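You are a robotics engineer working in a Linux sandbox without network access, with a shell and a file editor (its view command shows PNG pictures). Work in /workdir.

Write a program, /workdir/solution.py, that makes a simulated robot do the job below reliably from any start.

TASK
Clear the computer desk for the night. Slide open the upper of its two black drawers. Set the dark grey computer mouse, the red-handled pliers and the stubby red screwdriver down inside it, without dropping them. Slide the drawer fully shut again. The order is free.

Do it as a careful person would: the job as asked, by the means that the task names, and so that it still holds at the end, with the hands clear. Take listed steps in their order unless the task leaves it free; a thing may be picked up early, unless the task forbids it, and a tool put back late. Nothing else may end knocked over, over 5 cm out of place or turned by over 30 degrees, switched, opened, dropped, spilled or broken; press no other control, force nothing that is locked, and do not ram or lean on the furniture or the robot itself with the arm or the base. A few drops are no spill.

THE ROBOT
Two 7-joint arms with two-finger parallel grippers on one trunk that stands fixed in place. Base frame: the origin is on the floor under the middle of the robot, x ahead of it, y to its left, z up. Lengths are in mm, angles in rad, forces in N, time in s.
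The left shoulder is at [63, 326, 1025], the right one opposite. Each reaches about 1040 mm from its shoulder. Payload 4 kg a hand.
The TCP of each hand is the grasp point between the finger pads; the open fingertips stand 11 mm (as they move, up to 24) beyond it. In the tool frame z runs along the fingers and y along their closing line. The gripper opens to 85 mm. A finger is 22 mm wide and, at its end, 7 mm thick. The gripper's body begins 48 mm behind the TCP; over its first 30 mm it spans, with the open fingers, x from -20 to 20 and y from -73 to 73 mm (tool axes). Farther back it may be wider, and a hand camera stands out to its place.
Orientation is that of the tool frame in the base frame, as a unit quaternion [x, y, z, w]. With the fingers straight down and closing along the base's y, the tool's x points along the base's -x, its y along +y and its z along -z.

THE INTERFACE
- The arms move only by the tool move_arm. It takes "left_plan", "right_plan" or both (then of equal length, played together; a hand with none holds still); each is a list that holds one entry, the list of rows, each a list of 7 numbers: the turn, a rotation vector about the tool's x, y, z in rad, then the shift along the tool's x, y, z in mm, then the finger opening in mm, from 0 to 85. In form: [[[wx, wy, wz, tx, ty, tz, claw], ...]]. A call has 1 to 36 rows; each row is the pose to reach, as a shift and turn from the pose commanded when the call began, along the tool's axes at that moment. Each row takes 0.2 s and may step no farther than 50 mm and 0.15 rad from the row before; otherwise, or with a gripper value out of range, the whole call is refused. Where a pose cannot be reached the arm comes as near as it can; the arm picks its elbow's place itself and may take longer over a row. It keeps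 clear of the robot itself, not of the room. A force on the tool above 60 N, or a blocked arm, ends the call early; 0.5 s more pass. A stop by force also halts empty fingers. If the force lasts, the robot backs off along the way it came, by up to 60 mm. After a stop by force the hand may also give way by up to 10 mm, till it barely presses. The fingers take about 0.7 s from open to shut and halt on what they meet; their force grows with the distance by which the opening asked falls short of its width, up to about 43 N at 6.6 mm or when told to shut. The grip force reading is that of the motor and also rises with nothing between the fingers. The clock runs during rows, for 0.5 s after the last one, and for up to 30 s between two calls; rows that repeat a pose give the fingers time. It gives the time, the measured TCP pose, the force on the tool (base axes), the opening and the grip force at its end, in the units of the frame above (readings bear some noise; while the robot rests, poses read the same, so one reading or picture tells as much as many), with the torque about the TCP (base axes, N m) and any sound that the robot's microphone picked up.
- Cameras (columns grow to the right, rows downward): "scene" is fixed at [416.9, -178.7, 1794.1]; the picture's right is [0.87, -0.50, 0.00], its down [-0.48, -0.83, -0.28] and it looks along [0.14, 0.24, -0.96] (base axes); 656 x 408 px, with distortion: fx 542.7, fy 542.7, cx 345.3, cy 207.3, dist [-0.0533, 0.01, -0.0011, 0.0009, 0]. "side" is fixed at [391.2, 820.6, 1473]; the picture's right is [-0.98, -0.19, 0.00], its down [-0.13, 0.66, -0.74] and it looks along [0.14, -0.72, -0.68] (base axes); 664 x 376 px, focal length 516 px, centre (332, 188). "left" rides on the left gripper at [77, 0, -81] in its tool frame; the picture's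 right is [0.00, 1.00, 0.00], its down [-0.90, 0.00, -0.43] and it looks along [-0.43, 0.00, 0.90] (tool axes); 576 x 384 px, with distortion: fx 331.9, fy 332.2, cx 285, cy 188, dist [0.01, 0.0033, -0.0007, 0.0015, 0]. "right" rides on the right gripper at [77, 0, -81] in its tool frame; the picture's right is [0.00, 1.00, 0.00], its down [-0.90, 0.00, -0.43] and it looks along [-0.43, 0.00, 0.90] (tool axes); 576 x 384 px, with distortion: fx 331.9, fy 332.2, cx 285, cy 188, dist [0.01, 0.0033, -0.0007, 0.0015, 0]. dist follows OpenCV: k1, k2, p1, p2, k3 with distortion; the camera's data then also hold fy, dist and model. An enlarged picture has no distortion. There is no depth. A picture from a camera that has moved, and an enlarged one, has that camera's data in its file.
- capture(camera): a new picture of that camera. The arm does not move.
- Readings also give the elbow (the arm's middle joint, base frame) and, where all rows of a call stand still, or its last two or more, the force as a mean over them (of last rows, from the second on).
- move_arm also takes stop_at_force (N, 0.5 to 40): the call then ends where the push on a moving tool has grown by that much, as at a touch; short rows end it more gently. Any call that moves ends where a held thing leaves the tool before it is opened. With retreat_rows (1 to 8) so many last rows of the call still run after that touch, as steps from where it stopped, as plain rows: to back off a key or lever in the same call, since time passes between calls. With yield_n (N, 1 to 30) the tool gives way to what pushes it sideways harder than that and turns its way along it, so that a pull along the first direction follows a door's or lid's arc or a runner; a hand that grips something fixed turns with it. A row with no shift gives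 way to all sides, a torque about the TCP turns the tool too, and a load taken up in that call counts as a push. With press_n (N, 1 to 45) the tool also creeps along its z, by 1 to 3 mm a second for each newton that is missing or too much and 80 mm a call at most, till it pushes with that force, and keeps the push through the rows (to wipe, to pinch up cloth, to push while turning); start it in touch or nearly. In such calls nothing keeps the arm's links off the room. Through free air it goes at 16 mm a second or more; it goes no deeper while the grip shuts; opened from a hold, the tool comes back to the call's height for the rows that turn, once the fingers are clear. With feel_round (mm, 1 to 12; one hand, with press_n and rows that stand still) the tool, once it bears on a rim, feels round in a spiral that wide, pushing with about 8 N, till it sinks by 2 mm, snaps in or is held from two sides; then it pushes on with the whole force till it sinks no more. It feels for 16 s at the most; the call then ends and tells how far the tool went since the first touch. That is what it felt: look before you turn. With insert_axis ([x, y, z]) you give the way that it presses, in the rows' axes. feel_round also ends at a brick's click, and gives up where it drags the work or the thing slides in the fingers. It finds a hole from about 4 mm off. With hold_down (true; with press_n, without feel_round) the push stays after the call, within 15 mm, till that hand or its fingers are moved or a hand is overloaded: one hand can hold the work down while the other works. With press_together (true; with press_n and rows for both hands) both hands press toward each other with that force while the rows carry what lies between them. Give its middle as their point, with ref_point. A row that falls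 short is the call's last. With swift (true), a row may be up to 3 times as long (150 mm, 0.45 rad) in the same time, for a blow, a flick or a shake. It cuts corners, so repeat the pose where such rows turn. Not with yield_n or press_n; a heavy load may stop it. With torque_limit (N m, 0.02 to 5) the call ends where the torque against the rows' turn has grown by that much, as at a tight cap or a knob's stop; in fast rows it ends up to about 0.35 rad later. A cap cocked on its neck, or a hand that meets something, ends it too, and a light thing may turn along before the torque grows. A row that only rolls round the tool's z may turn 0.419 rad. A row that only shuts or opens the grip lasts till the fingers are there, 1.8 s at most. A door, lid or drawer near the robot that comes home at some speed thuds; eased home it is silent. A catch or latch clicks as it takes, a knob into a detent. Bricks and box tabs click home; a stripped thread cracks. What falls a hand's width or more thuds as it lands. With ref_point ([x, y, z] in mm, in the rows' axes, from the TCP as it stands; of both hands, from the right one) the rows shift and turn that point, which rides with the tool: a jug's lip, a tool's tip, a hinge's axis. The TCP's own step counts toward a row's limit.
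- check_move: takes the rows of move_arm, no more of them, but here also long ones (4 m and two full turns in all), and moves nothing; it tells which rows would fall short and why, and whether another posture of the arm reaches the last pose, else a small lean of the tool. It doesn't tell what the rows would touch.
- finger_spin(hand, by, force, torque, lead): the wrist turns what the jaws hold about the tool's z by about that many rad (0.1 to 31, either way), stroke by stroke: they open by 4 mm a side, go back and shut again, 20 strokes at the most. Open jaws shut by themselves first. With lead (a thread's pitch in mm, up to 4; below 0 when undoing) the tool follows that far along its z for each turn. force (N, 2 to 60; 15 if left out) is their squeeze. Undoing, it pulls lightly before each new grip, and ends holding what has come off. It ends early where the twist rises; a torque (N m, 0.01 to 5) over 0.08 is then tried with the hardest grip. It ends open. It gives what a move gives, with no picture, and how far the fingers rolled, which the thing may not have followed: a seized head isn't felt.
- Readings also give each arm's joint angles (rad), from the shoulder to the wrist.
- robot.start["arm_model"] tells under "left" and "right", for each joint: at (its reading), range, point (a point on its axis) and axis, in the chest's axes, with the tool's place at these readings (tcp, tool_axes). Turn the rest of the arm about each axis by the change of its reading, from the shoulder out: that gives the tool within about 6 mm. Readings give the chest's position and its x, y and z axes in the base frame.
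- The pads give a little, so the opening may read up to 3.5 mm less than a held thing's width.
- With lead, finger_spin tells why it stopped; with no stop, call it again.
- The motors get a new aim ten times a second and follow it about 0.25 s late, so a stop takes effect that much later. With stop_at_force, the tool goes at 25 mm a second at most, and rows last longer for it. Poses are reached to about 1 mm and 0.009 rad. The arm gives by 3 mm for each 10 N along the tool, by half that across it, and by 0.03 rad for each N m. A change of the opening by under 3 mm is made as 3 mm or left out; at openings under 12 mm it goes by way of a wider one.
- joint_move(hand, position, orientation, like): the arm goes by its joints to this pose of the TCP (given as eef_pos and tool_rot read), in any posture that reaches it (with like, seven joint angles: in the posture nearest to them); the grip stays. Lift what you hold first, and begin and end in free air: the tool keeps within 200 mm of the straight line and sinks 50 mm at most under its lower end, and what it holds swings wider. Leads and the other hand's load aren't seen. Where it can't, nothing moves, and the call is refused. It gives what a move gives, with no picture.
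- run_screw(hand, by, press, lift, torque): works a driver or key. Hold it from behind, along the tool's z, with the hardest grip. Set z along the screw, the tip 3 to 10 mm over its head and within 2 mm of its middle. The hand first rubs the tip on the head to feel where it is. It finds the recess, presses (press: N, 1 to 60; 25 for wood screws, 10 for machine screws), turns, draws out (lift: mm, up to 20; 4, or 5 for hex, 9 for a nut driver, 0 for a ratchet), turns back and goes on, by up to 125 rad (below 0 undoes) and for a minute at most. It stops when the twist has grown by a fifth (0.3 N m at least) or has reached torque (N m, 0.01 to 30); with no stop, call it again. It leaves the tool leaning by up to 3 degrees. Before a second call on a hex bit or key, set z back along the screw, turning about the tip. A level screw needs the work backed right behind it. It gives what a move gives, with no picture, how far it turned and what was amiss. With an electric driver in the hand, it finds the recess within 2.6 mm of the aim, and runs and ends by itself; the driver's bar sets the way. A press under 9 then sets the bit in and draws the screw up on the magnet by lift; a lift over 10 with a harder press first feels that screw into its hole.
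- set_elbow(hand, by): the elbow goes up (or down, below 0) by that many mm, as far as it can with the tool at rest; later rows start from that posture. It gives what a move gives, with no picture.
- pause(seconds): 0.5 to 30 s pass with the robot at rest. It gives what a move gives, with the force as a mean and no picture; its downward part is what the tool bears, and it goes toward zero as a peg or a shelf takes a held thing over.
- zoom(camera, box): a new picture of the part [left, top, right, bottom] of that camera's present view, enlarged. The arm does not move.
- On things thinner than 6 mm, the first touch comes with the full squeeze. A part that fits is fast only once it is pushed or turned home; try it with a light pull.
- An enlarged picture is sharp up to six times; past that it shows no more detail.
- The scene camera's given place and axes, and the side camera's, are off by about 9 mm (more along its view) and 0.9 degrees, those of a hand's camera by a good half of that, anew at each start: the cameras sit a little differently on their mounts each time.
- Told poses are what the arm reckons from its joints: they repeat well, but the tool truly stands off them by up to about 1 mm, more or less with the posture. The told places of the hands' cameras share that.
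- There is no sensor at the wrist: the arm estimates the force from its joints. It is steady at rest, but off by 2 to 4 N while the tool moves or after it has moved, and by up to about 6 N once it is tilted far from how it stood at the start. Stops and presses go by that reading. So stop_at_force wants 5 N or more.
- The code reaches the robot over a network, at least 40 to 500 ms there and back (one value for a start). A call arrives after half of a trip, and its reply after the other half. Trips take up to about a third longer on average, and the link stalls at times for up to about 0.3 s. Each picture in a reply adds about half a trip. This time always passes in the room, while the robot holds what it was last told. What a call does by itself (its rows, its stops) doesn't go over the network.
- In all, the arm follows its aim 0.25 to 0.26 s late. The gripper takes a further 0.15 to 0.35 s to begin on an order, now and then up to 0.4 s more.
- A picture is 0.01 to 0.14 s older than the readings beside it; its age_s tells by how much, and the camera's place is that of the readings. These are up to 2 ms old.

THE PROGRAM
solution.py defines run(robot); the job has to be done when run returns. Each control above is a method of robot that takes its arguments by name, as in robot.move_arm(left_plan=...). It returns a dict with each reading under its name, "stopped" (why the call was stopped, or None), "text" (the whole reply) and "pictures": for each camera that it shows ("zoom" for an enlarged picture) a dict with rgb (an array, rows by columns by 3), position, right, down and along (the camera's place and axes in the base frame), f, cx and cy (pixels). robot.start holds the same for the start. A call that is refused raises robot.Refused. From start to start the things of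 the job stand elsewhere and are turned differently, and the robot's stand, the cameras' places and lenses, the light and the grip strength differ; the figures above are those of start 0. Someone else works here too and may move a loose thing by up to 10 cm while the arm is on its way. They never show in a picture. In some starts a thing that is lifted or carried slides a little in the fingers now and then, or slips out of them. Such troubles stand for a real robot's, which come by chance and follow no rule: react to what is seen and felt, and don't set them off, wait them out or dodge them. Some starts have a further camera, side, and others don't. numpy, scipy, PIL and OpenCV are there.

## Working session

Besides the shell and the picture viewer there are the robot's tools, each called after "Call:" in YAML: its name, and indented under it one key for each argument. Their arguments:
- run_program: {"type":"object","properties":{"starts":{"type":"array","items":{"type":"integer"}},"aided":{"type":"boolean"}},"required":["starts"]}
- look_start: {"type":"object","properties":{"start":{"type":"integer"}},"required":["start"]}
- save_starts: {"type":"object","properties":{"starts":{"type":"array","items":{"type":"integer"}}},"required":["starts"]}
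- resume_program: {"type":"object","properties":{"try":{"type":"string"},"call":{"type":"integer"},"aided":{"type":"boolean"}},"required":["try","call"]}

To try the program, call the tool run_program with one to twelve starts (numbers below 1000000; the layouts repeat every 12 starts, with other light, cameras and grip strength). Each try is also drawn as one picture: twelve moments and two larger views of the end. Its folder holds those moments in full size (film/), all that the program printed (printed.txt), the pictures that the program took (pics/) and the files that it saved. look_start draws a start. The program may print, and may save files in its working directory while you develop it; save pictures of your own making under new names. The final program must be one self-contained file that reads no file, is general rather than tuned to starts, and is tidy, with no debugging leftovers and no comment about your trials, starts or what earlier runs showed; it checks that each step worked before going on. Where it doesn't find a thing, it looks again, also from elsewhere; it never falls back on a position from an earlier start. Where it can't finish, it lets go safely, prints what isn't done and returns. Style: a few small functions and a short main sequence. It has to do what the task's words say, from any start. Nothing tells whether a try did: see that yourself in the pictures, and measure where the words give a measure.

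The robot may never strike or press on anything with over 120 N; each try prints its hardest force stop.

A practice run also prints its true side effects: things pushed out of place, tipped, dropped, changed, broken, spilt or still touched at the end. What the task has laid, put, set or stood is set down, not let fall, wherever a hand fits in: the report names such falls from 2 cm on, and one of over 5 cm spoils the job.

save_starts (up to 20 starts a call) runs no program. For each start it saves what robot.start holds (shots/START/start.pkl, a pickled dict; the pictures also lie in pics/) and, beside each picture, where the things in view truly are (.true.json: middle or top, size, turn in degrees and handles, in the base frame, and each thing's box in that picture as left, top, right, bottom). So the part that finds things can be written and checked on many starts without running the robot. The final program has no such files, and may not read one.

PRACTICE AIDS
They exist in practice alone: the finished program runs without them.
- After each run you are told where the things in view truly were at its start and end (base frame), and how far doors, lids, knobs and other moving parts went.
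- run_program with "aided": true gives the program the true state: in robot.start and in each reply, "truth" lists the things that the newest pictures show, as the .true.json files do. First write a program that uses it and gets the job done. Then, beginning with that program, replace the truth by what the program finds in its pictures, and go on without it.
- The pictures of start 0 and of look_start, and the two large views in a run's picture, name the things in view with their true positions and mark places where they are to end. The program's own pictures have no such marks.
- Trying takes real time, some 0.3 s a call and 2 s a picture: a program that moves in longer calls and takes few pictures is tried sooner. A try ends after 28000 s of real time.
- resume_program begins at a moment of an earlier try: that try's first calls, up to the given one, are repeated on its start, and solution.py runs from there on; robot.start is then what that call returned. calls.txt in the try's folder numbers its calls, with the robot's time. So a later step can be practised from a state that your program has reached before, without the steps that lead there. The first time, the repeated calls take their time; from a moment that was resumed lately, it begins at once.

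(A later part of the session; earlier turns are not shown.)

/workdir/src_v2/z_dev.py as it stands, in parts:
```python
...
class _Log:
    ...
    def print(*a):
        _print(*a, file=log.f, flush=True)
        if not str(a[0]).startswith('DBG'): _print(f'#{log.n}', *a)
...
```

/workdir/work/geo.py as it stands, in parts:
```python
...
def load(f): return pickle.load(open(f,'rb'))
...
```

Call:
run_program:
  starts: [204,25,26,27,28,29,31,33]
  aided: true

```text
start 204: the program ran to its end; ended at 463 s after 206 calls; force stops 0; side effects: none; picture: runs/013_start204/film.png
truly, at the start (base frame, mm): desk upper drawer middle [902.0, 95.0, 542.0], slid to 0.0 (shut 0.0, open 362.0); computer mouse middle [820.0, 20.0, 770.0], turned 0.0 degrees; pliers middle [836.0, 126.0, 762.0], turned 0.0 degrees; stubby screwdriver middle [893.0, -50.0, 769.0], turned 168.0 degrees; loose cable tie middle [799.0, 79.0, 754.0]
truly, at the end (base frame, mm): desk upper drawer middle [902.0, 95.0, 542.0], slid to 0.1 (shut 0.0, open 362.0); computer mouse middle [939.0, 193.0, 500.0], turned 41.0 degrees; pliers middle [971.0, 86.0, 492.0], turned -15.0 degrees; stubby screwdriver middle [1035.0, 173.0, 486.0], turned -160.0 degrees; computer power button middle [904.0, 697.0, 1085.0], slid to -0.0 (shut 0.0, open 3.0)
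truly, parts that move: desk upper drawer slides from 0 (shut) to 362 (open) mm: 0 at the start, 0 to 340 on the way, 0.1 at the end; computer power button slides from 0 (shut) to 3 (open) mm: -0 at the start, -0 to -0 on the way, -0 at the end; pliers' moving handle turns from 0 (shut) to 25 (open) degrees: -0 at the start, -0 to -0 on the way, -0 at the end; keyboard enter key slides from 0 (shut) to 3 (open) mm: -0 at the start, -0 to -0 on the way, -0 at the end; desk lower drawer slides from 0 (shut) to 362 (open) mm: 0 at the start, 0 to 0 on the way, 0 at the end
#19 open_drawer: stopped in row 11 (left hand): the arm was blocked (hand on something outside); the commanded pose is now the measured one
#42 FAULTS {'pliers': 'mover', 'mouse': 'mover', 'screwdriver': 'slip_low'}
#45 FAULT failed found no way to fake a mover
#64 FAULT moved mouse [  90. -166.]
#70 advance: things have moved at the pliers
#138 advance: FAULT slip_low screwdriver
#206 Done.
#206 cpu 36

start 25: the program ran to its end; ended at 480 s after 194 calls; force stops 0; side effects: none; picture: runs/013_start25/film.png
truly, at the start (base frame, mm): desk upper drawer middle [952.0, 45.0, 542.0], slid to 0.0 (shut 0.0, open 362.0); computer mouse middle [870.0, -30.0, 770.0], turned 0.0 degrees; pliers middle [886.0, 76.0, 762.0], turned 0.0 degrees; stubby screwdriver middle [918.0, -133.0, 769.0], turned -169.0 degrees
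truly, at the end (base frame, mm): desk upper drawer middle [952.0, 45.0, 542.0], slid to 0.1 (shut 0.0, open 362.0); computer mouse middle [967.0, 142.0, 500.0], turned 48.0 degrees; pliers middle [1114.0, 154.0, 483.0], turned 24.0 degrees; stubby screwdriver middle [1047.0, -15.0, 499.0], turned 153.0 degrees
truly, parts that move: desk upper drawer slides from 0 (shut) to 362 (open) mm: 0 at the start, 0 to 340.6 on the way, 0.1 at the end; pliers' moving handle turns from 0 (shut) to 25 (open) degrees: -0 at the start, -0 to -0 on the way, 0 at the end; desk lower drawer slides from 0 (shut) to 362 (open) mm: 0 at the start, 0 to 0 on the way, 0 at the end; keyboard enter key slides from 0 (shut) to 3 (open) mm: -0 at the start, -0 to -0 on the way, -0 at the end; monitor power button slides from 0 (shut) to 3 (open) mm: -0 at the start, -0 to -0 on the way, -0 at the end
#37 FAULTS {'pliers': 'mover', 'mouse': 'mover', 'screwdriver': 'slip_low'}
#40 FAULT failed found no way to fake a mover
#59 FAULT moved mouse [  82. -151.]
#127 advance: FAULT slip_low screwdriver
#194 Done.
#194 cpu 29

start 26: the program ran to its end; ended at 625 s after 310 calls; force stops 0; side effects: stubby screwdriver on the floor; picture: runs/013_start26/film.png
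truly, at the start (base frame, mm): desk upper drawer middle [952.0, 45.0, 542.0], slid to 0.0 (shut 0.0, open 362.0); computer mouse middle [870.0, -30.0, 770.0], turned 0.0 degrees; pliers middle [886.0, 76.0, 762.0], turned 0.0 degrees; stubby screwdriver middle [844.0, -122.0, 769.0], turned 174.0 degrees
truly, at the end (base frame, mm): desk upper drawer middle [952.0, 45.0, 542.0], slid to 0.1 (shut 0.0, open 362.0); computer mouse middle [1124.0, -12.0, 495.0], turned -8.0 degrees; pliers middle [1097.0, 141.0, 489.0], turned 16.0 degrees; stubby screwdriver middle [1253.0, -609.0, 10.0], turned 164.0 degrees
truly, parts that move: desk upper drawer slides from 0 (shut) to 362 (open) mm: 0 at the start, 0 to 342.3 on the way, 0.1 at the end; pliers' moving handle turns from 0 (shut) to 25 (open) degrees: -0 at the start, -0 to -0 on the way, 0 at the end; desk lower drawer slides from 0 (shut) to 362 (open) mm: 0 at the start, 0 to 0 on the way, 0 at the end; keyboard enter key slides from 0 (shut) to 3 (open) mm: -0 at the start, -0 to -0 on the way, -0 at the end
#37 FAULTS {'pliers': 'mover', 'mouse': 'mover', 'screwdriver': 'slip_mid'}
#40 FAULT failed found no way to fake a mover
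#40 FAULT failed found no way to fake a mover
#106 advance: FAULT slip_mid screwdriver
#130 advance: can't find the screwdriver
#154 advance: can't find the screwdriver
#178 advance: can't find the screwdriver
#202 advance: can't find the screwdriver
#226 advance: can't find the screwdriver
#250 advance: can't find the screwdriver
#274 advance: can't find the screwdriver
#310 Not done: put the screwdriver into the drawer
#310 cpu 45

start 27: the program ran to its end; ended at 801 s after 356 calls; force stops 0; side effects: mouse tipped; mouse was dropped, not set down; picture: runs/013_start27/film.png
truly, at the start (base frame, mm): desk upper drawer middle [952.0, -5.0, 542.0], slid to 0.0 (shut 0.0, open 362.0); computer mouse middle [870.0, -80.0, 770.0], turned 0.0 degrees; pliers middle [886.0, 26.0, 762.0], turned 0.0 degrees; stubby screwdriver middle [982.0, -172.0, 769.0], turned 78.0 degrees
truly, at the end (base frame, mm): desk upper drawer middle [952.0, -5.0, 542.0], slid to 0.1 (shut 0.0, open 362.0); computer mouse middle [883.0, -113.0, 486.0], turned 124.0 degrees; pliers middle [1101.0, 105.0, 479.0], turned 25.0 degrees; stubby screwdriver middle [1122.0, -43.0, 492.0], turned 16.0 degrees
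truly, parts that move: desk upper drawer slides from 0 (shut) to 362 (open) mm: 0 at the start, 0 to 342.8 on the way, 0.1 at the end; pliers' moving handle turns from 0 (shut) to 25 (open) degrees: -0 at the start, -0 to 0.4 on the way, 0 at the end; desk lower drawer slides from 0 (shut) to 362 (open) mm: 0 at the start, 0 to 0 on the way, 0 at the end; keyboard enter key slides from 0 (shut) to 3 (open) mm: -0 at the start, -0 to -0 on the way, -0 at the end; monitor power button slides from 0 (shut) to 3 (open) mm: -0 at the start, -0 to -0 on the way, -0 at the end
#37 FAULTS {'pliers': 'slip_low', 'mouse': 'slip_over', 'screwdriver': 'mover'}
#59 FAULT moved screwdriver [ 115. -144.]
#77 advance: FAULT slip_low pliers
#83 advance: things have moved at the mouse
#129 advance: FAULT slip_over mouse
#200 advance: can't find the mouse
#224 advance: can't find the mouse
#248 advance: can't find the mouse
#272 advance: can't find the mouse
#296 advance: can't find the mouse
#320 advance: can't find the mouse
#356 Not done: put the mouse into the drawer
#356 cpu 55

start 28: the program ran to its end; ended at 440 s after 188 calls; force stops 0; side effects: none; picture: runs/013_start28/film.png
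truly, at the start (base frame, mm): desk upper drawer middle [952.0, 95.0, 542.0], slid to 0.0 (shut 0.0, open 362.0); computer mouse middle [870.0, 20.0, 770.0], turned 0.0 degrees; pliers middle [886.0, 126.0, 762.0], turned 0.0 degrees; stubby screwdriver middle [916.0, -62.0, 769.0], turned 28.0 degrees
truly, at the end (base frame, mm): desk upper drawer middle [952.0, 95.0, 542.0], slid to 0.0 (shut 0.0, open 362.0); computer mouse middle [1117.0, 39.0, 496.0], turned -7.0 degrees; pliers middle [1097.0, 188.0, 489.0], turned 16.0 degrees; stubby screwdriver middle [966.0, 193.0, 499.0], turned 33.0 degrees
truly, parts that move: desk upper drawer slides from 0 (shut) to 362 (open) mm: 0 at the start, 0 to 341.3 on the way, 0 at the end; pliers' moving handle turns from 0 (shut) to 25 (open) degrees: -0 at the start, -0 to 0.1 on the way, 0 at the end; desk lower drawer slides from 0 (shut) to 362 (open) mm: 0 at the start, 0 to 0 on the way, 0 at the end; keyboard enter key slides from 0 (shut) to 3 (open) mm: -0 at the start, -0 to -0 on the way, -0 at the end
#37 FAULTS {'pliers': 'mover', 'mouse': 'slip_low', 'screwdriver': 'mover'}
#40 FAULT failed found no way to fake a mover
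#59 FAULT moved screwdriver [  63. -170.]
#102 advance: FAULT slip_low mouse
#188 Done.
#188 cpu 29

start 29: the program ran to its end; ended at 505 s after 198 calls; force stops 0; side effects: red pliers was dropped, not set down; picture: runs/013_start29/film.png
truly, at the start (base frame, mm): desk upper drawer middle [902.0, 45.0, 542.0], slid to 0.0 (shut 0.0, open 362.0); computer mouse middle [820.0, -30.0, 770.0], turned 0.0 degrees; pliers middle [836.0, 76.0, 762.0], turned 0.0 degrees; stubby screwdriver middle [808.0, -122.0, 769.0], turned 9.0 degrees; loose cable tie middle [799.0, 29.0, 754.0]; pliers' moving handle middle [817.0, 21.0, 764.0], turned to -0.0 degrees (shut 0.0, open 25.0); keyboard enter key middle [874.0, 311.0, 774.0], slid to -0.0 (shut 0.0, open 3.0); mouse mat middle [859.0, -30.0, 751.0], turned 0.0 degrees
truly, at the end (base frame, mm): desk upper drawer middle [902.0, 45.0, 542.0], slid to 0.1 (shut 0.0, open 362.0); computer mouse middle [1011.0, 127.0, 494.0], turned 22.0 degrees; pliers middle [996.0, 51.0, 492.0], turned -28.0 degrees; stubby screwdriver middle [855.0, -45.0, 484.0], turned -60.0 degrees
truly, parts that move: desk upper drawer slides from 0 (shut) to 362 (open) mm: 0 at the start, 0 to 338.7 on the way, 0.1 at the end; pliers' moving handle turns from 0 (shut) to 25 (open) degrees: -0 at the start, -0 to 1.2 on the way, -0 at the end; keyboard enter key slides from 0 (shut) to 3 (open) mm: -0 at the start, -0 to -0 on the way, -0 at the end; desk lower drawer slides from 0 (shut) to 362 (open) mm: 0 at the start, 0 to 0 on the way, 0 at the end; monitor power button slides from 0 (shut) to 3 (open) mm: -0 at the start, -0 to -0 on the way, -0 at the end
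#38 FAULTS {'pliers': 'slip_over', 'mouse': 'mover', 'screwdriver': 'mover'}
#60 FAULT moved mouse [ 138. -120.]
#82 FAULT moved screwdriver [ 66. -96.]
#103 advance: FAULT slip_over pliers
#198 Done.
#198 cpu 36

start 31: the program ran to its end; ended at 395 s after 191 calls; force stops 0; side effects: red pliers was dropped, not set down; picture: runs/013_start31/film.png
truly, at the start (base frame, mm): desk upper drawer middle [641.0, 634.0, 542.0], slid to 0.0 (shut 0.0, open 362.0); computer mouse middle [637.0, 523.0, 770.0], turned 45.0 degrees; pliers middle [847.0, 602.0, 759.0], turned -153.0 degrees; stubby screwdriver middle [700.0, 474.0, 769.0], turned 45.0 degrees; keyboard enter key middle [433.0, 803.0, 774.0], slid to -0.0 (shut 0.0, open 3.0); loose cable tie middle [580.0, 550.0, 754.0]; computer keyboard middle [389.0, 832.0, 765.0], turned -47.0 degrees; loose data lead middle [512.0, 843.0, 778.0]; loose cable tie middle [645.0, 680.0, 754.0]; mouse mat middle [664.0, 551.0, 751.0], turned 45.0 degrees; loose cable tie middle [675.0, 636.0, 754.0]; video plug middle [542.0, 876.0, 758.0], turned 15.0 degrees; keyboard F3 key middle [349.0, 987.0, 777.0], slid to -0.0 (shut 0.0, open 3.0); keyboard F2 key middle [335.0, 1002.0, 777.0], slid to -0.0 (shut 0.0, open 3.0)
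truly, at the end (base frame, mm): desk upper drawer middle [641.0, 634.0, 542.0], slid to 0.1 (shut 0.0, open 362.0); computer mouse middle [592.0, 668.0, 511.0], turned 46.0 degrees; pliers middle [647.0, 643.0, 492.0], turned 156.0 degrees; stubby screwdriver middle [667.0, 576.0, 499.0], turned -19.0 degrees; loose cable tie middle [580.0, 550.0, 754.0]; mouse mat middle [664.0, 551.0, 751.0], turned 45.0 degrees; loose cable tie middle [675.0, 636.0, 754.0]; loose cable tie middle [645.0, 681.0, 754.0]; keyboard enter key middle [433.0, 803.0, 774.0], slid to -0.0 (shut 0.0, open 3.0); loose data lead middle [512.0, 843.0, 778.0]; computer keyboard middle [389.0, 832.0, 765.0], turned -47.0 degrees; video plug middle [542.0, 876.0, 758.0], turned 15.0 degrees
truly, parts that move: desk upper drawer slides from 0 (shut) to 362 (open) mm: 0 at the start, 0 to 301.8 on the way, 0.1 at the end; keyboard enter key slides from 0 (shut) to 3 (open) mm: -0 at the start, -0 to -0 on the way, -0 at the end; keyboard F3 key slides from 0 (shut) to 3 (open) mm: -0 at the start, -0 to -0 on the way, -0 at the end; keyboard F2 key slides from 0 (shut) to 3 (open) mm: -0 at the start, -0 to -0 on the way, -0 at the end; pliers' moving handle turns from 0 (shut) to 25 (open) degrees: -0 at the start, -0 to 0.2 on the way, -0 at the end; desk lower drawer slides from 0 (shut) to 362 (open) mm: 0 at the start, 0 to 0 on the way, 0 at the end
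#36 FAULTS {'pliers': 'slip_over', 'mouse': 'slip_low', 'screwdriver': 'mover'}
#58 FAULT moved screwdriver [ 180. -138.]
#79 advance: FAULT slip_over pliers
#97 advance: FAULT slip_low mouse
#191 Done.
#191 cpu 35

start 33: the program ran to its end; ended at 494 s after 225 calls; force stops 0; side effects: red pliers was dropped, not set down; picture: runs/013_start33/film.png
truly, at the start (base frame, mm): desk upper drawer middle [952.0, 95.0, 542.0], slid to 0.0 (shut 0.0, open 362.0); computer mouse middle [870.0, 20.0, 770.0], turned 0.0 degrees; pliers middle [886.0, 126.0, 762.0], turned 0.0 degrees; stubby screwdriver middle [929.0, -68.0, 769.0], turned -92.0 degrees; keyboard enter key middle [924.0, 361.0, 774.0], slid to -0.0 (shut 0.0, open 3.0); pliers' moving handle middle [867.0, 71.0, 764.0], turned to -0.0 degrees (shut 0.0, open 25.0); computer keyboard middle [913.0, 413.0, 765.0], turned -92.0 degrees
truly, at the end (base frame, mm): desk upper drawer middle [952.0, 95.0, 542.0], slid to 0.1 (shut 0.0, open 362.0); computer mouse middle [1124.0, 37.0, 495.0], turned -6.0 degrees; pliers middle [973.0, 224.0, 489.0], turned 20.0 degrees; stubby screwdriver middle [1082.0, 155.0, 489.0], turned -140.0 degrees
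truly, parts that move: desk upper drawer slides from 0 (shut) to 362 (open) mm: 0 at the start, 0 to 341.8 on the way, 0.1 at the end; keyboard enter key slides from 0 (shut) to 3 (open) mm: -0 at the start, -0 to -0 on the way, -0 at the end; pliers' moving handle turns from 0 (shut) to 25 (open) degrees: -0 at the start, -0 to 1.4 on the way, 1.4 at the end; desk lower drawer slides from 0 (shut) to 362 (open) mm: 0 at the start, 0 to 0 on the way, 0 at the end
#38 FAULTS {'pliers': 'slip_over', 'mouse': 'slip_low', 'screwdriver': 'mover'}
#60 FAULT moved screwdriver [  81. -157.]
#81 advance: FAULT slip_over pliers
#121 advance: FAULT slip_low mouse
#158 advance: things have moved at the mouse
#225 Done.
#225 cpu 38
```

```bash
cd /workdir; sed -n 9,34p runs/013_start204/log.txt | cut -c1-230; python3 - <<'EOF'
import pickle,numpy as np
from scipy.spatial.transform import Rotation as R
np.set_printoptions(precision=2,suppress=True,linewidth=200)
h=pickle.load(open('/workdir/runs/013_start204/hist.pkl','rb'))
for n,s,r in h:
    if 9<n<24:
        M=R.from_quat(r['left_tool_rot']).as_matrix(); print(n, r['left_eef_pos'], 'elbow',r['left_elbow'],'z',M[:,2],'x',M[:,0], r['left_joint angles'])
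EOF
grep -h "blocked\|stopped in row.*force on" runs/01*/log.txt | cut -c1-200 | head; cat runs/013_start204/calls.txt | sed -n 17,22p | cut -c1-250; ls runs/013_start204/film
```

```text
  #7 move l t=26 p=[512, 521, 1026] F=[1.6, 0.5, 1.1] w=85.3 g=0.0 q=[-0.2, 0.2, 0.2, 1.8, -0.1, 0.8, 0.1]   
  #8 join l t=27 p=[512, 521, 1025] F=[1.7, 0.8, 0.7] w=85.3 g=0.1 q=[-0.2, 0.2, 0.2, 1.8, -0.1, 0.8, 0.1]   
  #10 move l t=34 p=[670, 97, 800] F=[1.1, 1.9, 3.8] w=85.3 g=0.0 q=[1.4, 1.7, 1.0, 2.0, -0.7, -0.9, 0.5]   
  #11 move l t=36 p=[669, 99, 590] F=[0.8, 1.3, 2.6] w=85.3 g=0.0 q=[1.2, 2.0, 0.7, 1.5, -1.1, -1.0, 0.9]   
  #12 move l t=38 p=[668, 99, 591] F=[2.2, 1.3, 2.5] w=38.9 g=0.0 q=[1.2, 2.0, 0.7, 1.5, -1.1, -1.0, 0.9]   
  #13 move l t=43 p=[726, 93, 586] F=[-0.5, 1.3, 2.4] w=38.9 g=0.0 q=[1.1, 2.0, 0.8, 1.3, -1.1, -0.9, 1.0] {'stop': 7} stopped in row 22 (left hand): TOUCH 
DBG touch 0.2096470669358097
  #14 move l t=44 p=[723, 92, 588] F=[1.0, 0.9, 2.8] w=38.9 g=0.0 q=[1.1, 2.0, 0.8, 1.3, -1.1, -0.9, 1.0]   
  #15 move l t=46 p=[723, 92, 589] F=[2.2, 2.5, 5.0] w=14.7 g=41.8 q=[1.1, 2.0, 0.8, 1.3, -1.1, -0.9, 1.0]   
  #16 move l t=48 p=[592, 89, 589] F=[-1.6, 2.5, 6.7] w=14.7 g=41.6 q=[1.3, 2.0, 0.5, 1.6, -1.1, -1.2, 1.0] {'yiel': 10} stopped in row 11 (left hand): the arm was blocked (hand on something outside) ['stops so far: 1']
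  #17 move l t=50 p=[592, 89, 589] F=[3.1, 2.5, 3.2] w=39.3 g=0.0 q=[1.3, 2.0, 0.5, 1.6, -1.1, -1.2, 1.0]   ['stops so far: 1']
  #18 move l t=52 p=[540, 95, 593] F=[2.6, 1.7, 1.8] w=39.3 g=0.1 q=[1.2, 1.9, 0.3, 1.7, -1.1, -1.5, 1.0]   ['stops so far: 1']
  #19 move l t=54 p=[540, 95, 592] F=[2.9, 1.9, 1.6] w=85.3 g=0.0 q=[1.2, 1.9, 0.3, 1.7, -1.1, -1.5, 1.0]   ['stops so far: 1']
open_drawer: stopped in row 11 (left hand): the arm was blocked (hand on something outside); the commanded pose is now the measured one
  #20 move l t=57 p=[539, 94, 930] F=[1.7, 0.4, 2.4] w=85.3 g=0.0 q=[1.2, 1.1, 0.5, 2.4, -0.8, -1.4, 1.1]   ['stops so far: 1']
  #21 join l t=64 p=[512, 521, 1025] F=[2.0, 0.7, -0.1] w=85.3 g=0.0 q=[-0.2, 0.2, 0.3, 1.8, -0.1, 0.8, 0.1]   ['stops so far: 1']
  #23 move l t=68 p=[542, 49, 1092] F=[2.7, 1.7, 2.9] w=85.3 g=0.1 q=[0.7, 0.2, -0.2, 1.8, 1.1, 0.8, -1.6]   ['stops so far: 1']
  #24 capture {'camera': 'left'}
DBG handle [731.63  90.99   0.02] 0.7384158601152135 [600.03  90.33   0.02] 0.5968539714813232
DBG opening 131.58926644774914
  #26 move l t=72 p=[512, 522, 1025] F=[2.0, 2.6, 0.3] w=85.3 g=0.1 q=[-0.2, 0.2, 0.3, 1.8, -0.1, 0.7, 0.1]   ['stops so far: 1']
  #27 join l t=73 p=[511, 521, 1024] F=[1.5, 1.6, 0.2] w=85.3 g=0.2 q=[-0.2, 0.2, 0.3, 1.8, -0.1, 0.8, 0.1]   ['stops so far: 1']
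  #29 move l t=78 p=[633, 92, 769] F=[1.8, 0.7, -0.8] w=85.3 g=0.0 q=[0.3, 1.0, -0.2, 1.1, 0.3, 1.0, 1.0]   ['stops so far: 1']
  #30 move l t=80 p=[633, 92, 769] F=[1.6, 0.6, -0.6] w=42.4 g=0.1 q=[0.3, 1.0, -0.2, 1.1, 0.3, 1.0, 1.0]   ['stops so far: 1']
  #31 move l t=84 p=[630, 91, 714] F=[2.2, 1.0, -0.3] w=42.4 g=0.1 q=[0.3, 1.1, -0.2, 1.1, 0.3, 0.9, 1.0] {'stop': 8}  ['stops so far: 1']
  #32 move l t=86 p=[629, 91, 714] F=[-1.3, 3.1, 0.8] w=16.0 g=41.7 q=[0.3, 1.1, -0.2, 1.1, 0.3, 0.9, 1.0]   ['stops so far: 1']
10 [670.1, 96.9, 800.4] elbow [157.0, -73.9, 956.0] z [ 0.99 -0.09 -0.07] x [-0.09 -1.    0.01] [1.354, 1.723, 1.028, 1.986, -0.656, -0.883, 0.48]
11 [668.7, 99.0, 590.4] elbow [195.9, -20.0, 835.2] z [ 0.99 -0.09 -0.07] x [-0.09 -1.   -0.  ] [1.22, 2.03, 0.74, 1.492, -1.108, -0.997, 0.904]
12 [668.5, 99.4, 591.3] elbow [195.9, -20.0, 835.2] z [ 0.99 -0.09 -0.07] x [-0.09 -1.   -0.  ] [1.22, 2.028, 0.74, 1.496, -1.105, -0.995, 0.901]
13 [726.2, 92.6, 586.4] elbow [236.8, -1.1, 834.1] z [ 0.99 -0.09 -0.07] x [-0.09 -1.   -0.  ] [1.098, 2.03, 0.815, 1.325, -1.082, -0.923, 0.984]
14 [723.0, 92.1, 587.8] elbow [235.0, -3.0, 834.9] z [ 0.99 -0.09 -0.07] x [-0.09 -1.   -0.  ] [1.107, 2.026, 0.812, 1.339, -1.079, -0.927, 0.977]
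15 [723.3, 92.0, 588.9] elbow [235.1, -2.0, 835.0] z [ 0.99 -0.09 -0.07] x [-0.09 -1.    0.01] [1.105, 2.026, 0.81, 1.337, -1.082, -0.932, 0.97]
16 [592.4, 89.4, 588.8] elbow [180.1, -38.1, 859.1] z [ 0.99 -0.1  -0.06] x [-0.1  -1.    0.01] [1.271, 1.967, 0.506, 1.611, -1.136, -1.213, 0.958]
17 [592.4, 89.4, 588.9] elbow [179.8, -38.2, 860.0] z [ 0.99 -0.09 -0.06] x [-0.09 -1.    0.01] [1.271, 1.967, 0.504, 1.611, -1.138, -1.213, 0.96]
18 [539.6, 94.7, 592.6] elbow [214.1, -35.0, 882.9] z [ 0.99 -0.09 -0.06] x [-0.09 -1.    0.01] [1.185, 1.911, 0.267, 1.705, -1.079, -1.491, 1.019]
19 [539.8, 94.9, 592.4] elbow [214.1, -35.0, 882.1] z [ 0.99 -0.09 -0.06] x [-0.09 -1.    0.01] [1.185, 1.913, 0.269, 1.705, -1.08, -1.489, 1.019]
20 [539.1, 94.5, 930.0] elbow [184.0, -18.1, 1226.0] z [ 0.99 -0.09 -0.06] x [-0.09 -1.    0.01] [1.246, 1.066, 0.49, 2.431, -0.771, -1.391, 1.058]
21 [511.5, 521.2, 1025.0] elbow [140.9, 350.0, 1437.1] z [ 0.36  0.15 -0.92] x [0.85 0.35 0.39] [-0.175, 0.195, 0.276, 1.799, -0.093, 0.756, 0.093]
23 [542.5, 48.8, 1091.9] elbow [136.9, 268.9, 1433.9] z [ 0.76  0.01 -0.65] x [0.65 0.02 0.76] [0.73, 0.237, -0.154, 1.805, 1.065, 0.782, -1.562]
  #16 move l t=48 p=[592, 89, 589] F=[-1.6, 2.5, 6.7] w=14.7 g=41.6 q=[1.3, 2.0, 0.5, 1.6, -1.1, -1.2, 1.0] {'yiel': 10} stopped in row 11 (left hand): the arm was blocked (hand on something outside) 
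open_drawer: stopped in row 11 (left hand): the arm was blocked (hand on something outside); the commanded pose is now the measured one
17 50.5 s move_arm
18 51.6 s move_arm
19 53.6 s move_arm
20 56.8 s move_arm
21 63.7 s joint_move
22 63.7 s check_move
00_0s.png
01_27s.png
02_54s.png
03_78s.png
04_100s.png
05_129s.png
06_164s.png
07_209s.png
08_260s.png
09_311s.png
10_386s.png
11_463s.png
```

```bash
cd /workdir; cat build.sh; wc -l src/*.py; cat src/a_head.py src/c_arm.py
```

```text
#!/bin/bash
cd /workdir; cat src/a_head.py src/b_see.py src/c_arm.py src/d_plan.py src/e_job.py > clean.py
case "$1" in
  clean) grep -v 'DBG' clean.py > solution.py;;
  fault) cat clean.py src/y_fault.py src/z_dev.py > solution.py;;
  *) cat clean.py src/z_dev.py > solution.py;;
esac
python3 -m py_compile solution.py && wc -l solution.py
   51 src/a_head.py
  137 src/b_see.py
  120 src/c_arm.py
  231 src/d_plan.py
  296 src/e_job.py
   41 src/y_fault.py
   45 src/z_dev.py
  921 total
"""Put the mouse, the pliers and the screwdriver into the desk's upper drawer.

Lengths are in mm. A place is (x, y, yaw) in the base frame, a pose is a 4 x 4 matrix.
The desk's frame stands on the floor under the shut upper handle, with x into the desk.
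"""
import copy
import itertools
from types import SimpleNamespace

import cv2
import numpy as np
from scipy.spatial.transform import Rotation

DESK_TOP, MAT_TOP, HANDLE_Z, PANEL_TOP, DRAWER_FLOOR = 750, 753, 587, 716, 470


class Trouble(Exception):
    """A step did not work."""


# ---------------------------------------------------------------- geometry

def shift(x=0, y=0, z=0):
    offset = np.stack(np.broadcast_arrays(x, y, z), -1)
    pose = np.tile(np.eye(4), offset.shape[:-1] + (1, 1))
    pose[..., :3, 3] = offset
    return pose


def turn(axis, angle):
    pose = np.tile(np.eye(4), np.shape(angle) + (1, 1))
    pose[..., :3, :3] = Rotation.from_rotvec(np.multiply.outer(angle, np.eye(3)[axis])).as_matrix()
    return pose


def placed(place, z=0):
    return shift(place[0], place[1], z) @ turn(2, place[2])


def moved(pose, points):
    return np.asarray(points, float) @ np.swapaxes(pose[..., :3, :3], -1, -2) + pose[..., None, :3, 3]


def heading(pose):
    return np.arctan2(pose[1, 0], pose[0, 0])


def grid(*axes):
    """Every combination of the given values, as one array for each axis."""
    return np.array(list(itertools.product(*axes)), float).T


# ---------------------------------------------------------------- moving

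UPPER_ARM, FOREARM, WRIST_TO_TCP = 421, 314, 310
HOME_POSTURE = [0, 0.3, 0, 1.6, 0, 0.8, 0]
DOWN = turn(0, np.pi)


def between(start, end, shares):
    """Poses on the straight way from one pose to another."""
    poses = shift(*(start[:3, 3] + np.outer(shares, end[:3, 3] - start[:3, 3])).T)
    swing = Rotation.from_matrix(start[:3, :3].T @ end[:3, :3]).as_rotvec()
    poses[:, :3, :3] = start[:3, :3] @ Rotation.from_rotvec(np.outer(shares, swing)).as_matrix()
    return poses


def apart(start, end):
    """The distance and the angle between two poses."""
    return np.linalg.norm(end[:3, 3] - start[:3, 3]), Rotation.from_matrix(start[:3, :3].T @ end[:3, :3]).magnitude()


class Arm:
    """One arm with its gripper and its camera."""

    def __init__(self, robot, side):
        self.robot, self.side, self.claw, self.parked, self.missed = robot, side, 85, False, []
        base = robot.start["arm_model"][side]["point"][0]
        self.shoulder = np.array(robot.start["chest position"]) + [base[0], base[1], 0]
        outward = turn(2, 0.4 * np.sign(base[1]))
        self.home = shift(*self.shoulder) @ outward @ shift(490) @ turn(1, -0.4) @ DOWN
        self.note(robot.start)
        self.mount_error = mount_error(robot.start["pictures"][side], self.pose)

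    def note(self, reply):
        self.pose = shift(*reply[self.side + "_eef_pos"])
        self.pose[:3, :3] = Rotation.from_quat(reply[self.side + "_tool_rot"]).as_matrix()
        self.width = reply[self.side + "_grip_width"]
        return reply["stopped"]

    def plan(self, poses):
        steps = np.linalg.inv(self.pose) @ np.array(poses)
        turns = Rotation.from_matrix(steps[:, :3, :3]).as_rotvec()
        return {self.side + "_plan": [np.column_stack([turns, steps[:, :3, 3], [self.claw] * len(steps)]).tolist()]}

    def reaches(self, path):
        """Whether the robot can follow these poses from the present posture; none may be like one that it has missed."""
        if any(np.less(apart(pose, miss), (25, 0.25)).all() for pose in path for miss in self.missed):
            return False
        return "fall short" not in self.robot.check_move(**self.plan(path))["text"]

    def go(self, goal, step=45, **options):
        """Move straight to a pose, easing in and out."""
        distance, angle = apart(self.pose, goal)
        count = int(1.6 * max(distance / step, angle / 0.14)) + 1
        if count > 36:
            self.go(between(self.pose, goal, [0.5])[0], step, **options)
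            return self.go(goal, step, **options)
        shares = (1 - np.cos(np.linspace(0, np.pi, count + 1)[1:])) / 2
        self.parked = False
        stopped = self.note(self.robot.move_arm(**self.plan(between(self.pose, goal, shares)), **options))
        if stopped:
            raise Trouble(stopped)
        if apart(self.pose, goal)[0] > 15:
            self.missed.append(goal)
            raise Trouble(f"the {self.side} hand fell short")

    def feel(self, goal, force):
        """Move slowly toward a pose until something pushes back; tell how far it still is."""
        count = min(36, int(apart(self.pose, goal)[0] / 3) + 1)
        poses = between(self.pose, goal, np.linspace(0, 1, count + 1)[1:])
        self.note(self.robot.move_arm(**self.plan(poses), stop_at_force=force))
        return apart(self.pose, goal)[0]

    def grip(self, claw):
        """Set the fingers and tell their opening."""
        self.claw = claw
        self.note(self.robot.move_arm(**{self.side + "_plan": [[[0, 0, 0, 0, 0, 0, claw]] * 4]}))
        return self.width

    def holding(self):
        return self.grip(0) > 2.5

    def set_down(self, rest):
        """Lower what the hand holds until it bears; a touch well above its resting pose is tried again."""
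        for force, height in ((6, 18), (10, 35)):
            self.feel(shift(z=-12) @ rest, force)
            print("DBG set down", self.pose[2, 3] - rest[2, 3], self.width)
            if not self.holding():
                raise Trouble("the load slipped out")
            if self.pose[2, 3] - rest[2, 3] < height:
                return
        raise Trouble("something is in the way of the load")

    def let_go(self, claw, way_out):
        self.grip(claw)
        for pose in way_out:
            self.go(pose, 35)
        self.grip(85)

    def go_home(self):
        quaternion = Rotation.from_matrix(self.home[:3, :3]).as_quat()
        self.note(self.robot.joint_move(hand=self.side, position=self.home[:3, 3].tolist(),
                                        orientation=quaternion.tolist(), like=HOME_POSTURE))
        self.parked = True

    def look(self):
        picture = self.robot.capture(camera=self.side)["pictures"][self.side]
        return View(picture, self.pose[:3, :3] @ self.mount_error)

    def forearm(self, poses):
        """The elbow (taken as high as it goes), the wrist and the reach to spare at each pose."""
        wrist = poses[..., :3, 3] - WRIST_TO_TCP * poses[..., :3, 2]
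        length = np.linalg.norm(wrist - self.shoulder, axis=-1, keepdims=True)
        out = (wrist - self.shoulder) / length
        up = ([0, 0, 1] - out * out[..., 2:]) / np.sqrt(1.0001 - out[..., 2:] ** 2)
        along = (length ** 2 + UPPER_ARM ** 2 - FOREARM ** 2) / (2 * length)
        elbow = self.shoulder + along * out + np.sqrt(np.maximum(UPPER_ARM ** 2 - along ** 2, 0)) * up
        bend = np.arccos(np.clip(((wrist - elbow) * poses[..., :3, 2]).sum(-1) / FOREARM, -1, 1))
        return elbow, wrist, np.min([724 - length[..., 0], length[..., 0] - 300, 100 * (1.95 - bend)], axis=0)
```

```bash
cd /workdir; cat src/d_plan.py
```

```text
# ---------------------------------------------------------------- planning

CARRY_HEIGHT = 815
SKEWS = np.arange(-0.6, 0.61, 0.1)
ALL_YAWS = np.radians(np.arange(0, 360, 8))

# Boxes (x from, x to, y from, y to, z from, z to) in the frames of the desk, the drawer and the robot.
FURNITURE = [
    (3, 600, -212, 870, 720, MAT_TOP),  # desk top
    (3, 600, -212, -188, 0, 720),  # side panel
    (20, 600, 172, 870, 0, 720),  # cabinet wall and keyboard tray
    (36, 240, 74, 570, 750, 784),  # keyboard
    (110, 470, 90, 570, 750, 803),  # leads
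    (380, 600, -15, 570, 750, 1300),  # monitor
    (180, 600, 560, 870, 750, 1300),  # computer
    (-200, 900, -1500, -520, 0, 900)]  # workbench
DRAWER = [(22, 40, -186, 186, 452, PANEL_TOP), (40, 500, 156, 170, 452, 607), (40, 500, -170, -156, 452, 607),
          (492, 510, -170, 170, 452, 607)]
STAND = [(-90, 172, -462, 462, 700, 742), (-50, 120, -80, 80, 0, 700)]

# Balls (x, y, z, radius) that fill each thing, in its own frame.
BODIES = {
    "pliers": np.array([(-4, 0, 9, 11), (10, 0, 9, 11), (26, 0, 9, 8), (42, 0, 9, 8)] + [
        (x, side * y, 10, 9) for side in (1, -1)
        for x, y in ((-20, 14), (-33, 21), (-46, 28), (-61, 35), (-77, 41), (-95, 46), (-113, 49))], float),
    "mouse": np.array([(-24, 0, 10, 26), (-5, 0, 10, 27), (14, 0, 9, 25), (30, 0, 7, 21)], float),
    "screwdriver": np.array([(-32, 0, 17, 18), (-18, 0, 15, 16), (-2, 0, 13, 13), (18, 0, 10, 4), (31, 0, 9, 4),
                             (44, 0, 8, 4)], float)}

# Where a thing can be gripped: place on it, height, width, cost.
SITES = {"pliers": [((4, 0, 0), 9, 21, 0), ((-55, 32, -0.45), 10, 16, 3), ((-55, -32, 0.45), 10, 16, 3)],
         "mouse": [((-4, 0, 0), 12, 54, 0)],
         "screwdriver": [((-26, 0, 0), 16, 35, 0)]}


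def fingertip(claw):
    """How far the fingertips stand beyond the TCP at this opening."""
    return 57.15 * np.sqrt(1 - (claw / 114.3 - 0.094) ** 2) - 32.4


def hand_balls(claw):
    """Balls (x, y, z, radius) that fill the hand and the wrist, in the tool frame."""
    y, tip = claw / 2, fingertip(claw)
    half = [(x, y + 4, tip - back, 5) for x in (-6, 6) for back in (5, 17, 29)]
    half += [(0, y + 16, tip - 52, 19), (0, 45 + 0.28 * y, -75, 20), (58, 30, -155, 25)]
    middle = [(0, 0, -80, 33), (81, 0, -102, 22), (55, 0, -120, 15), (58, 0, -155, 25), (-40, 0, -96, 20),
              (-40, 0, -112, 20), (0, 0, -WRIST_TO_TCP, 55)] + [(0, 0, -z, 42) for z in range(115, 290, 35)]
    return np.vstack([half, np.multiply(half, [1, -1, 1, 1]), middle])


def moved_balls(pose, balls):
    return np.column_stack([moved(pose, balls[:, :3]), balls[:, 3]])


def box_gaps(points, frame, boxes):
    """The distance from each point to the nearest of the boxes."""
    points = np.float32(moved(np.linalg.inv(frame), points))
    return np.min([np.linalg.norm(points - np.clip(points, box[::2], box[1::2]), axis=-1)
                   for box in np.float32(boxes)], axis=0)


class Room:
    """What is known of the desk, the drawer's opening and the things' poses."""

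    def __init__(self, desk):
        self.desk, self.opening, self.things = desk, 0, {}

    def drawer(self, opening=None):
        return self.desk @ shift(-(self.opening if opening is None else opening))

    def on_desk(self, name):
        return name in self.things and self.things[name][2, 3] > DESK_TOP

    def bodies(self, names):
        return [ball for name in self.things.keys() & names for ball in moved_balls(self.things[name], BODIES[name])]

    def thing_gaps(self, points, without):
        """The distance from each point to the nearest thing."""
        gaps = np.full(points.shape[:-1], np.inf)
        for ball in self.bodies(BODIES.keys() - {without}):
            gaps = np.minimum(gaps, np.linalg.norm(points - ball[:3], axis=-1) - ball[3])
        return gaps

    def margin(self, arm, poses, balls, opening=None, without=None):
        """The room to spare at each pose, for the arm and for balls that ride on its tool.

        Small balls, such as the finger pads, are meant to come close, so their gaps count threefold.
        """
        elbow, wrist, reach = arm.forearm(poses)
        forearm = np.stack([wrist + share * (elbow - wrist) for share in (0.25, 0.5, 0.75, 1)], -2)
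        points = np.concatenate([moved(poses, balls[:, :3]), forearm], -2)
        radii = np.append(balls[:, 3], [55] * 4)
        gaps = np.min([box_gaps(points, self.desk, FURNITURE), box_gaps(points, self.drawer(opening), DRAWER),
                       box_gaps(points, np.eye(4), STAND), self.thing_gaps(points, without)], axis=0)
        return np.minimum(((gaps - radii) * np.where(radii <= 5, 3, 1)).min(-1), reach)

    def routes(self, arm, goal):
        """Clear ways from the arm's pose to a goal: straight, or over ever higher levels, turning there or on the way."""
        balls, ends = hand_balls(arm.claw), np.array([arm.pose, goal])
        needed = min(10, self.margin(arm, ends, balls).min() - 2)
        for level, early in [(0, 0), *itertools.product((800, 880, 960, 1040), (0, 0.4))]:
            tops = between(*ends, [early, 1 - early])
            tops[:, :2, 3], tops[:, 2, 3] = ends[:, :2, 3], level
            path = [*tops[ends[:, 2, 3] < level], goal]
            legs = [between(start, end, np.linspace(0, 1, 20)) for start, end in zip([arm.pose] + path, path)]
            if self.margin(arm, np.concatenate(legs), balls).min() >= needed:
                yield path


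def tightness(margin, wish=16):
    """A cost that is nil with room to spare and endless with none."""
    return np.where(margin > 0, 2 * np.maximum(1 - margin / wish, 0) ** 2, np.inf)


def cheapest(costs, count):
    return [k for k in np.argsort(costs)[:count] if np.isfinite(costs[k])]


def leans(height, claws, clearance):
    """Tool poses that grip a spot at this height over a surface, the same without sideways tilt, and their costs."""
    flip, pitch, roll = grid((0, np.pi), np.radians(np.arange(0, 67, 3)), np.radians(np.arange(-12, 13, 3)))
    lean = turn(1, -pitch) @ DOWN
    rise_x, rise_y, rise_z = np.abs((turn(0, roll) @ lean)[:, 2, :3]).T
    corner = np.max([fingertip(claw) * rise_z + (claw / 2 + 7) * rise_y for claw in claws], axis=0)
    above_spot = clearance + corner + 11 * rise_x - height
    bite = fingertip(min(claws)) * rise_z + 11 * rise_x - above_spot
    across = np.minimum(np.maximum(bite, 0) / (rise_x + 1e-6), 22) / 2 - 11
    lean = lean @ shift(-across, 0, -(above_spot + across * rise_x) / rise_z)
    costs = (pitch / 0.8) ** 2 + (roll / 0.1) ** 2 + np.maximum(12 - bite, 0) / 6
    return turn(2, flip) @ turn(0, roll) @ lean, turn(2, flip) @ lean, np.where(bite > 4, costs, np.inf)


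def grasps(room, arms, name):
    """Ways to take a thing off the desk, best first. Fingers that come askew turn it as they shut."""
    found = []
    for arm, (place, height, width, cost), skew in itertools.product(arms, SITES[name], SKEWS):
        claw, site = min(85, width + 23 + 45 * abs(skew)), placed(place, height)
        tilted, level, costs = leans(height, (width, claw), 4.5 if name == "mouse" else 2.5)
        holds, looseness = site @ turn(2, skew) @ tilted, cost + (skew / 0.25) ** 2
        keep = np.flatnonzero(np.isfinite(costs) & (arm.forearm(room.things[name] @ holds)[2] > 0))
        approach = room.things[name] @ holds[keep, None] @ shift(z=[0, -15, -30, -60])
        margin = np.minimum(room.margin(arm, approach, hand_balls(claw)).min(1),
                            room.margin(arm, approach[:, -1], hand_balls(85)))
        costs = looseness + costs[keep] + tightness(margin)
        found += [SimpleNamespace(name=name, cost=costs[k], arm=arm, hold=holds[keep[k]], level=site @ level[keep[k]],
                                  width=width, claw=claw, skew=skew, firm=looseness < 0.7) for k in cheapest(costs, 2)]
    return sorted(found, key=lambda grasp: grasp.cost)


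def loaded_balls(grasp):
    return np.vstack([hand_balls(grasp.claw), moved_balls(np.linalg.inv(grasp.level), BODIES[grasp.name])])


def spots_within(name, z, low, high):
    """Poses of a thing that lies wholly within a rectangle."""
    body, places = BODIES[name], grid(range(low[0], high[0], 20), range(low[1], high[1], 20), ALL_YAWS)
    centres = moved(placed(places, z), body[:, :3])[..., :2]
    return placed(places, z)[((centres - body[:, 3:] > low) & (centres + body[:, 3:] < high)).all((1, 2))]


def swings(spots, pose):
    return np.arccos(np.clip(spots[:, :2, 0] @ pose[:2, 0], -1, 1))


def into_drawer(room, view, grasp, pose):
    """Ways (there, back out) to a bare spot of the drawer's floor, best first; they stay over the desk or the drawer."""
    name, arm, top = grasp.name, grasp.arm, CARRY_HEIGHT - DRAWER_FLOOR
    spots = spots_within(name, DRAWER_FLOOR, (50, -146), (460, 146))
    off_centre, spots = np.abs(spots[:, 1, 3]), room.drawer() @ spots
    feet = np.array_split(moved(spots, BODIES[name][:, :3] * [1, 1, 0]).reshape(-1, 3), 40)
    bare = np.concatenate([view.read(np.full(len(part), WOOD), part)[0, :, 0] > 0.6 for part in feet])
    bare = bare.reshape(len(spots), -1).mean(1)
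    costs = (1 - bare) * (0.6 + 5 * bare) + 0.3 * swings(spots, room.things[name]) ** 2 - off_centre / 400

    reached = np.flatnonzero(arm.forearm(spots @ grasp.level)[2] > 0)
    spot, slant = np.repeat(reached, 3), np.tile([0, 0.3, 0.6], len(reached))
    rest, way_up = spots[spot] @ grasp.level, [0, 0, 1] - np.outer(slant, room.desk[:3, 0])
    margin = np.full(len(rest), np.inf)
    for height in (0, top, 250, 200, 150, 100, 50, 285, 225):
        clear = margin > 0
        poses = shift(*(height * way_up[clear]).T) @ rest[clear]
        margin[clear] = np.minimum(margin[clear], room.margin(arm, poses, loaded_balls(grasp), without=name))
    for k in cheapest(costs[spot] + 0.5 * slant + tightness(margin, 22), 150)[::30]:
        over, low = (shift(*(height * way_up[k])) @ rest[k] for height in (top, 60))
        lifted = shift(z=CARRY_HEIGHT - MAT_TOP) @ pose
        midway = between(lifted, over, [0.3])[0]
        sideways = np.clip((np.linalg.inv(room.desk) @ midway)[1, 3], -90, 90)
        midway[:2, 3] = moved(room.desk, [(20, sideways, 0)])[0, :2]
        yield [lifted, midway, over, low, rest[k]], [low, over]


def across_desk(room, grasp, pose):
    """Low ways (there, back out) to a free spot near the desk's edge where a thing points along the arm, best first."""
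    name, arm, body = grasp.name, grasp.arm, BODIES[grasp.name]
    spots = room.desk @ spots_within(name, MAT_TOP, (35, -165), (260, 55))
    reach, rest = spots[:, :2, 3] - arm.shoulder[:2], spots @ grasp.level
    distance = np.linalg.norm(reach, axis=1)
    askew = 1 - ((spots[:, :2, 0] * reach).sum(1) / distance) ** 2
    free = (room.thing_gaps(moved(spots, body[:, :3]), name) - body[:, 3]).min(1)
    costs = 3 * askew + distance / 150 + 0.3 * swings(spots, room.things[name]) ** 2 + tightness(free, 50)
    for k in cheapest(costs + tightness(room.margin(arm, rest, hand_balls(grasp.claw), without=name), 8), 30)[::10]:
        for lift in shift(z=[25, 45, CARRY_HEIGHT - MAT_TOP]):
            way = between(lift @ pose, lift @ rest[k], np.linspace(0, 1, 12))
            if room.margin(arm, way, loaded_balls(grasp), without=name).min() > 0:
                yield [way[0], way[-1], rest[k]], [shift(z=70) @ rest[k]]
                break


def transfers(room, arms, view, name, may_shift):
    """Whole moves of a thing, best first. A loose grasp only brings it nearer, where that is allowed."""
    for grasp in grasps(room, arms, name):
        pose = room.things[name] @ grasp.hold
        for way, way_out in itertools.chain(into_drawer(room, view, grasp, pose) if grasp.firm or not may_shift else [],
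                                            across_desk(room, grasp, pose) if may_shift else []):
            yield grasp.arm, [pose @ shift(z=-130), pose] + way + way_out, grasp, way, way_out


def handle_grips():
    """Level tool poses that pinch the handle from above and below, in the drawer's frame, and their costs."""
    yaw, tilt, roll = grid(np.radians(np.arange(-42, 43, 6)), (0.07, 0.14, 0.21), (-np.pi / 2, np.pi / 2))
    poses = shift(0, 0, HANDLE_Z) @ turn(2, yaw) @ turn(1, np.pi / 2 + tilt) @ turn(2, roll)
    lead = np.abs(poses[:, 0, :3]) @ [11, 14.5, fingertip(15)]
    return poses @ shift(z=(20 - lead) / poses[:, 0, 2]), (yaw / 0.5) ** 2 + (tilt / 0.2) ** 2


def panel_grips():
    """Tool poses that take the front panel by its top edge, in the drawer's frame, and their costs."""
    y, lean, flip = grid(range(-150, 151, 30), np.radians(np.arange(-40, 41, 10)), (-np.pi / 2, np.pi / 2))
    return shift(31, y, PANEL_TOP - 2) @ turn(0, lean) @ DOWN @ turn(2, flip), (y / 150) ** 2 + (lean / 0.6) ** 2
```

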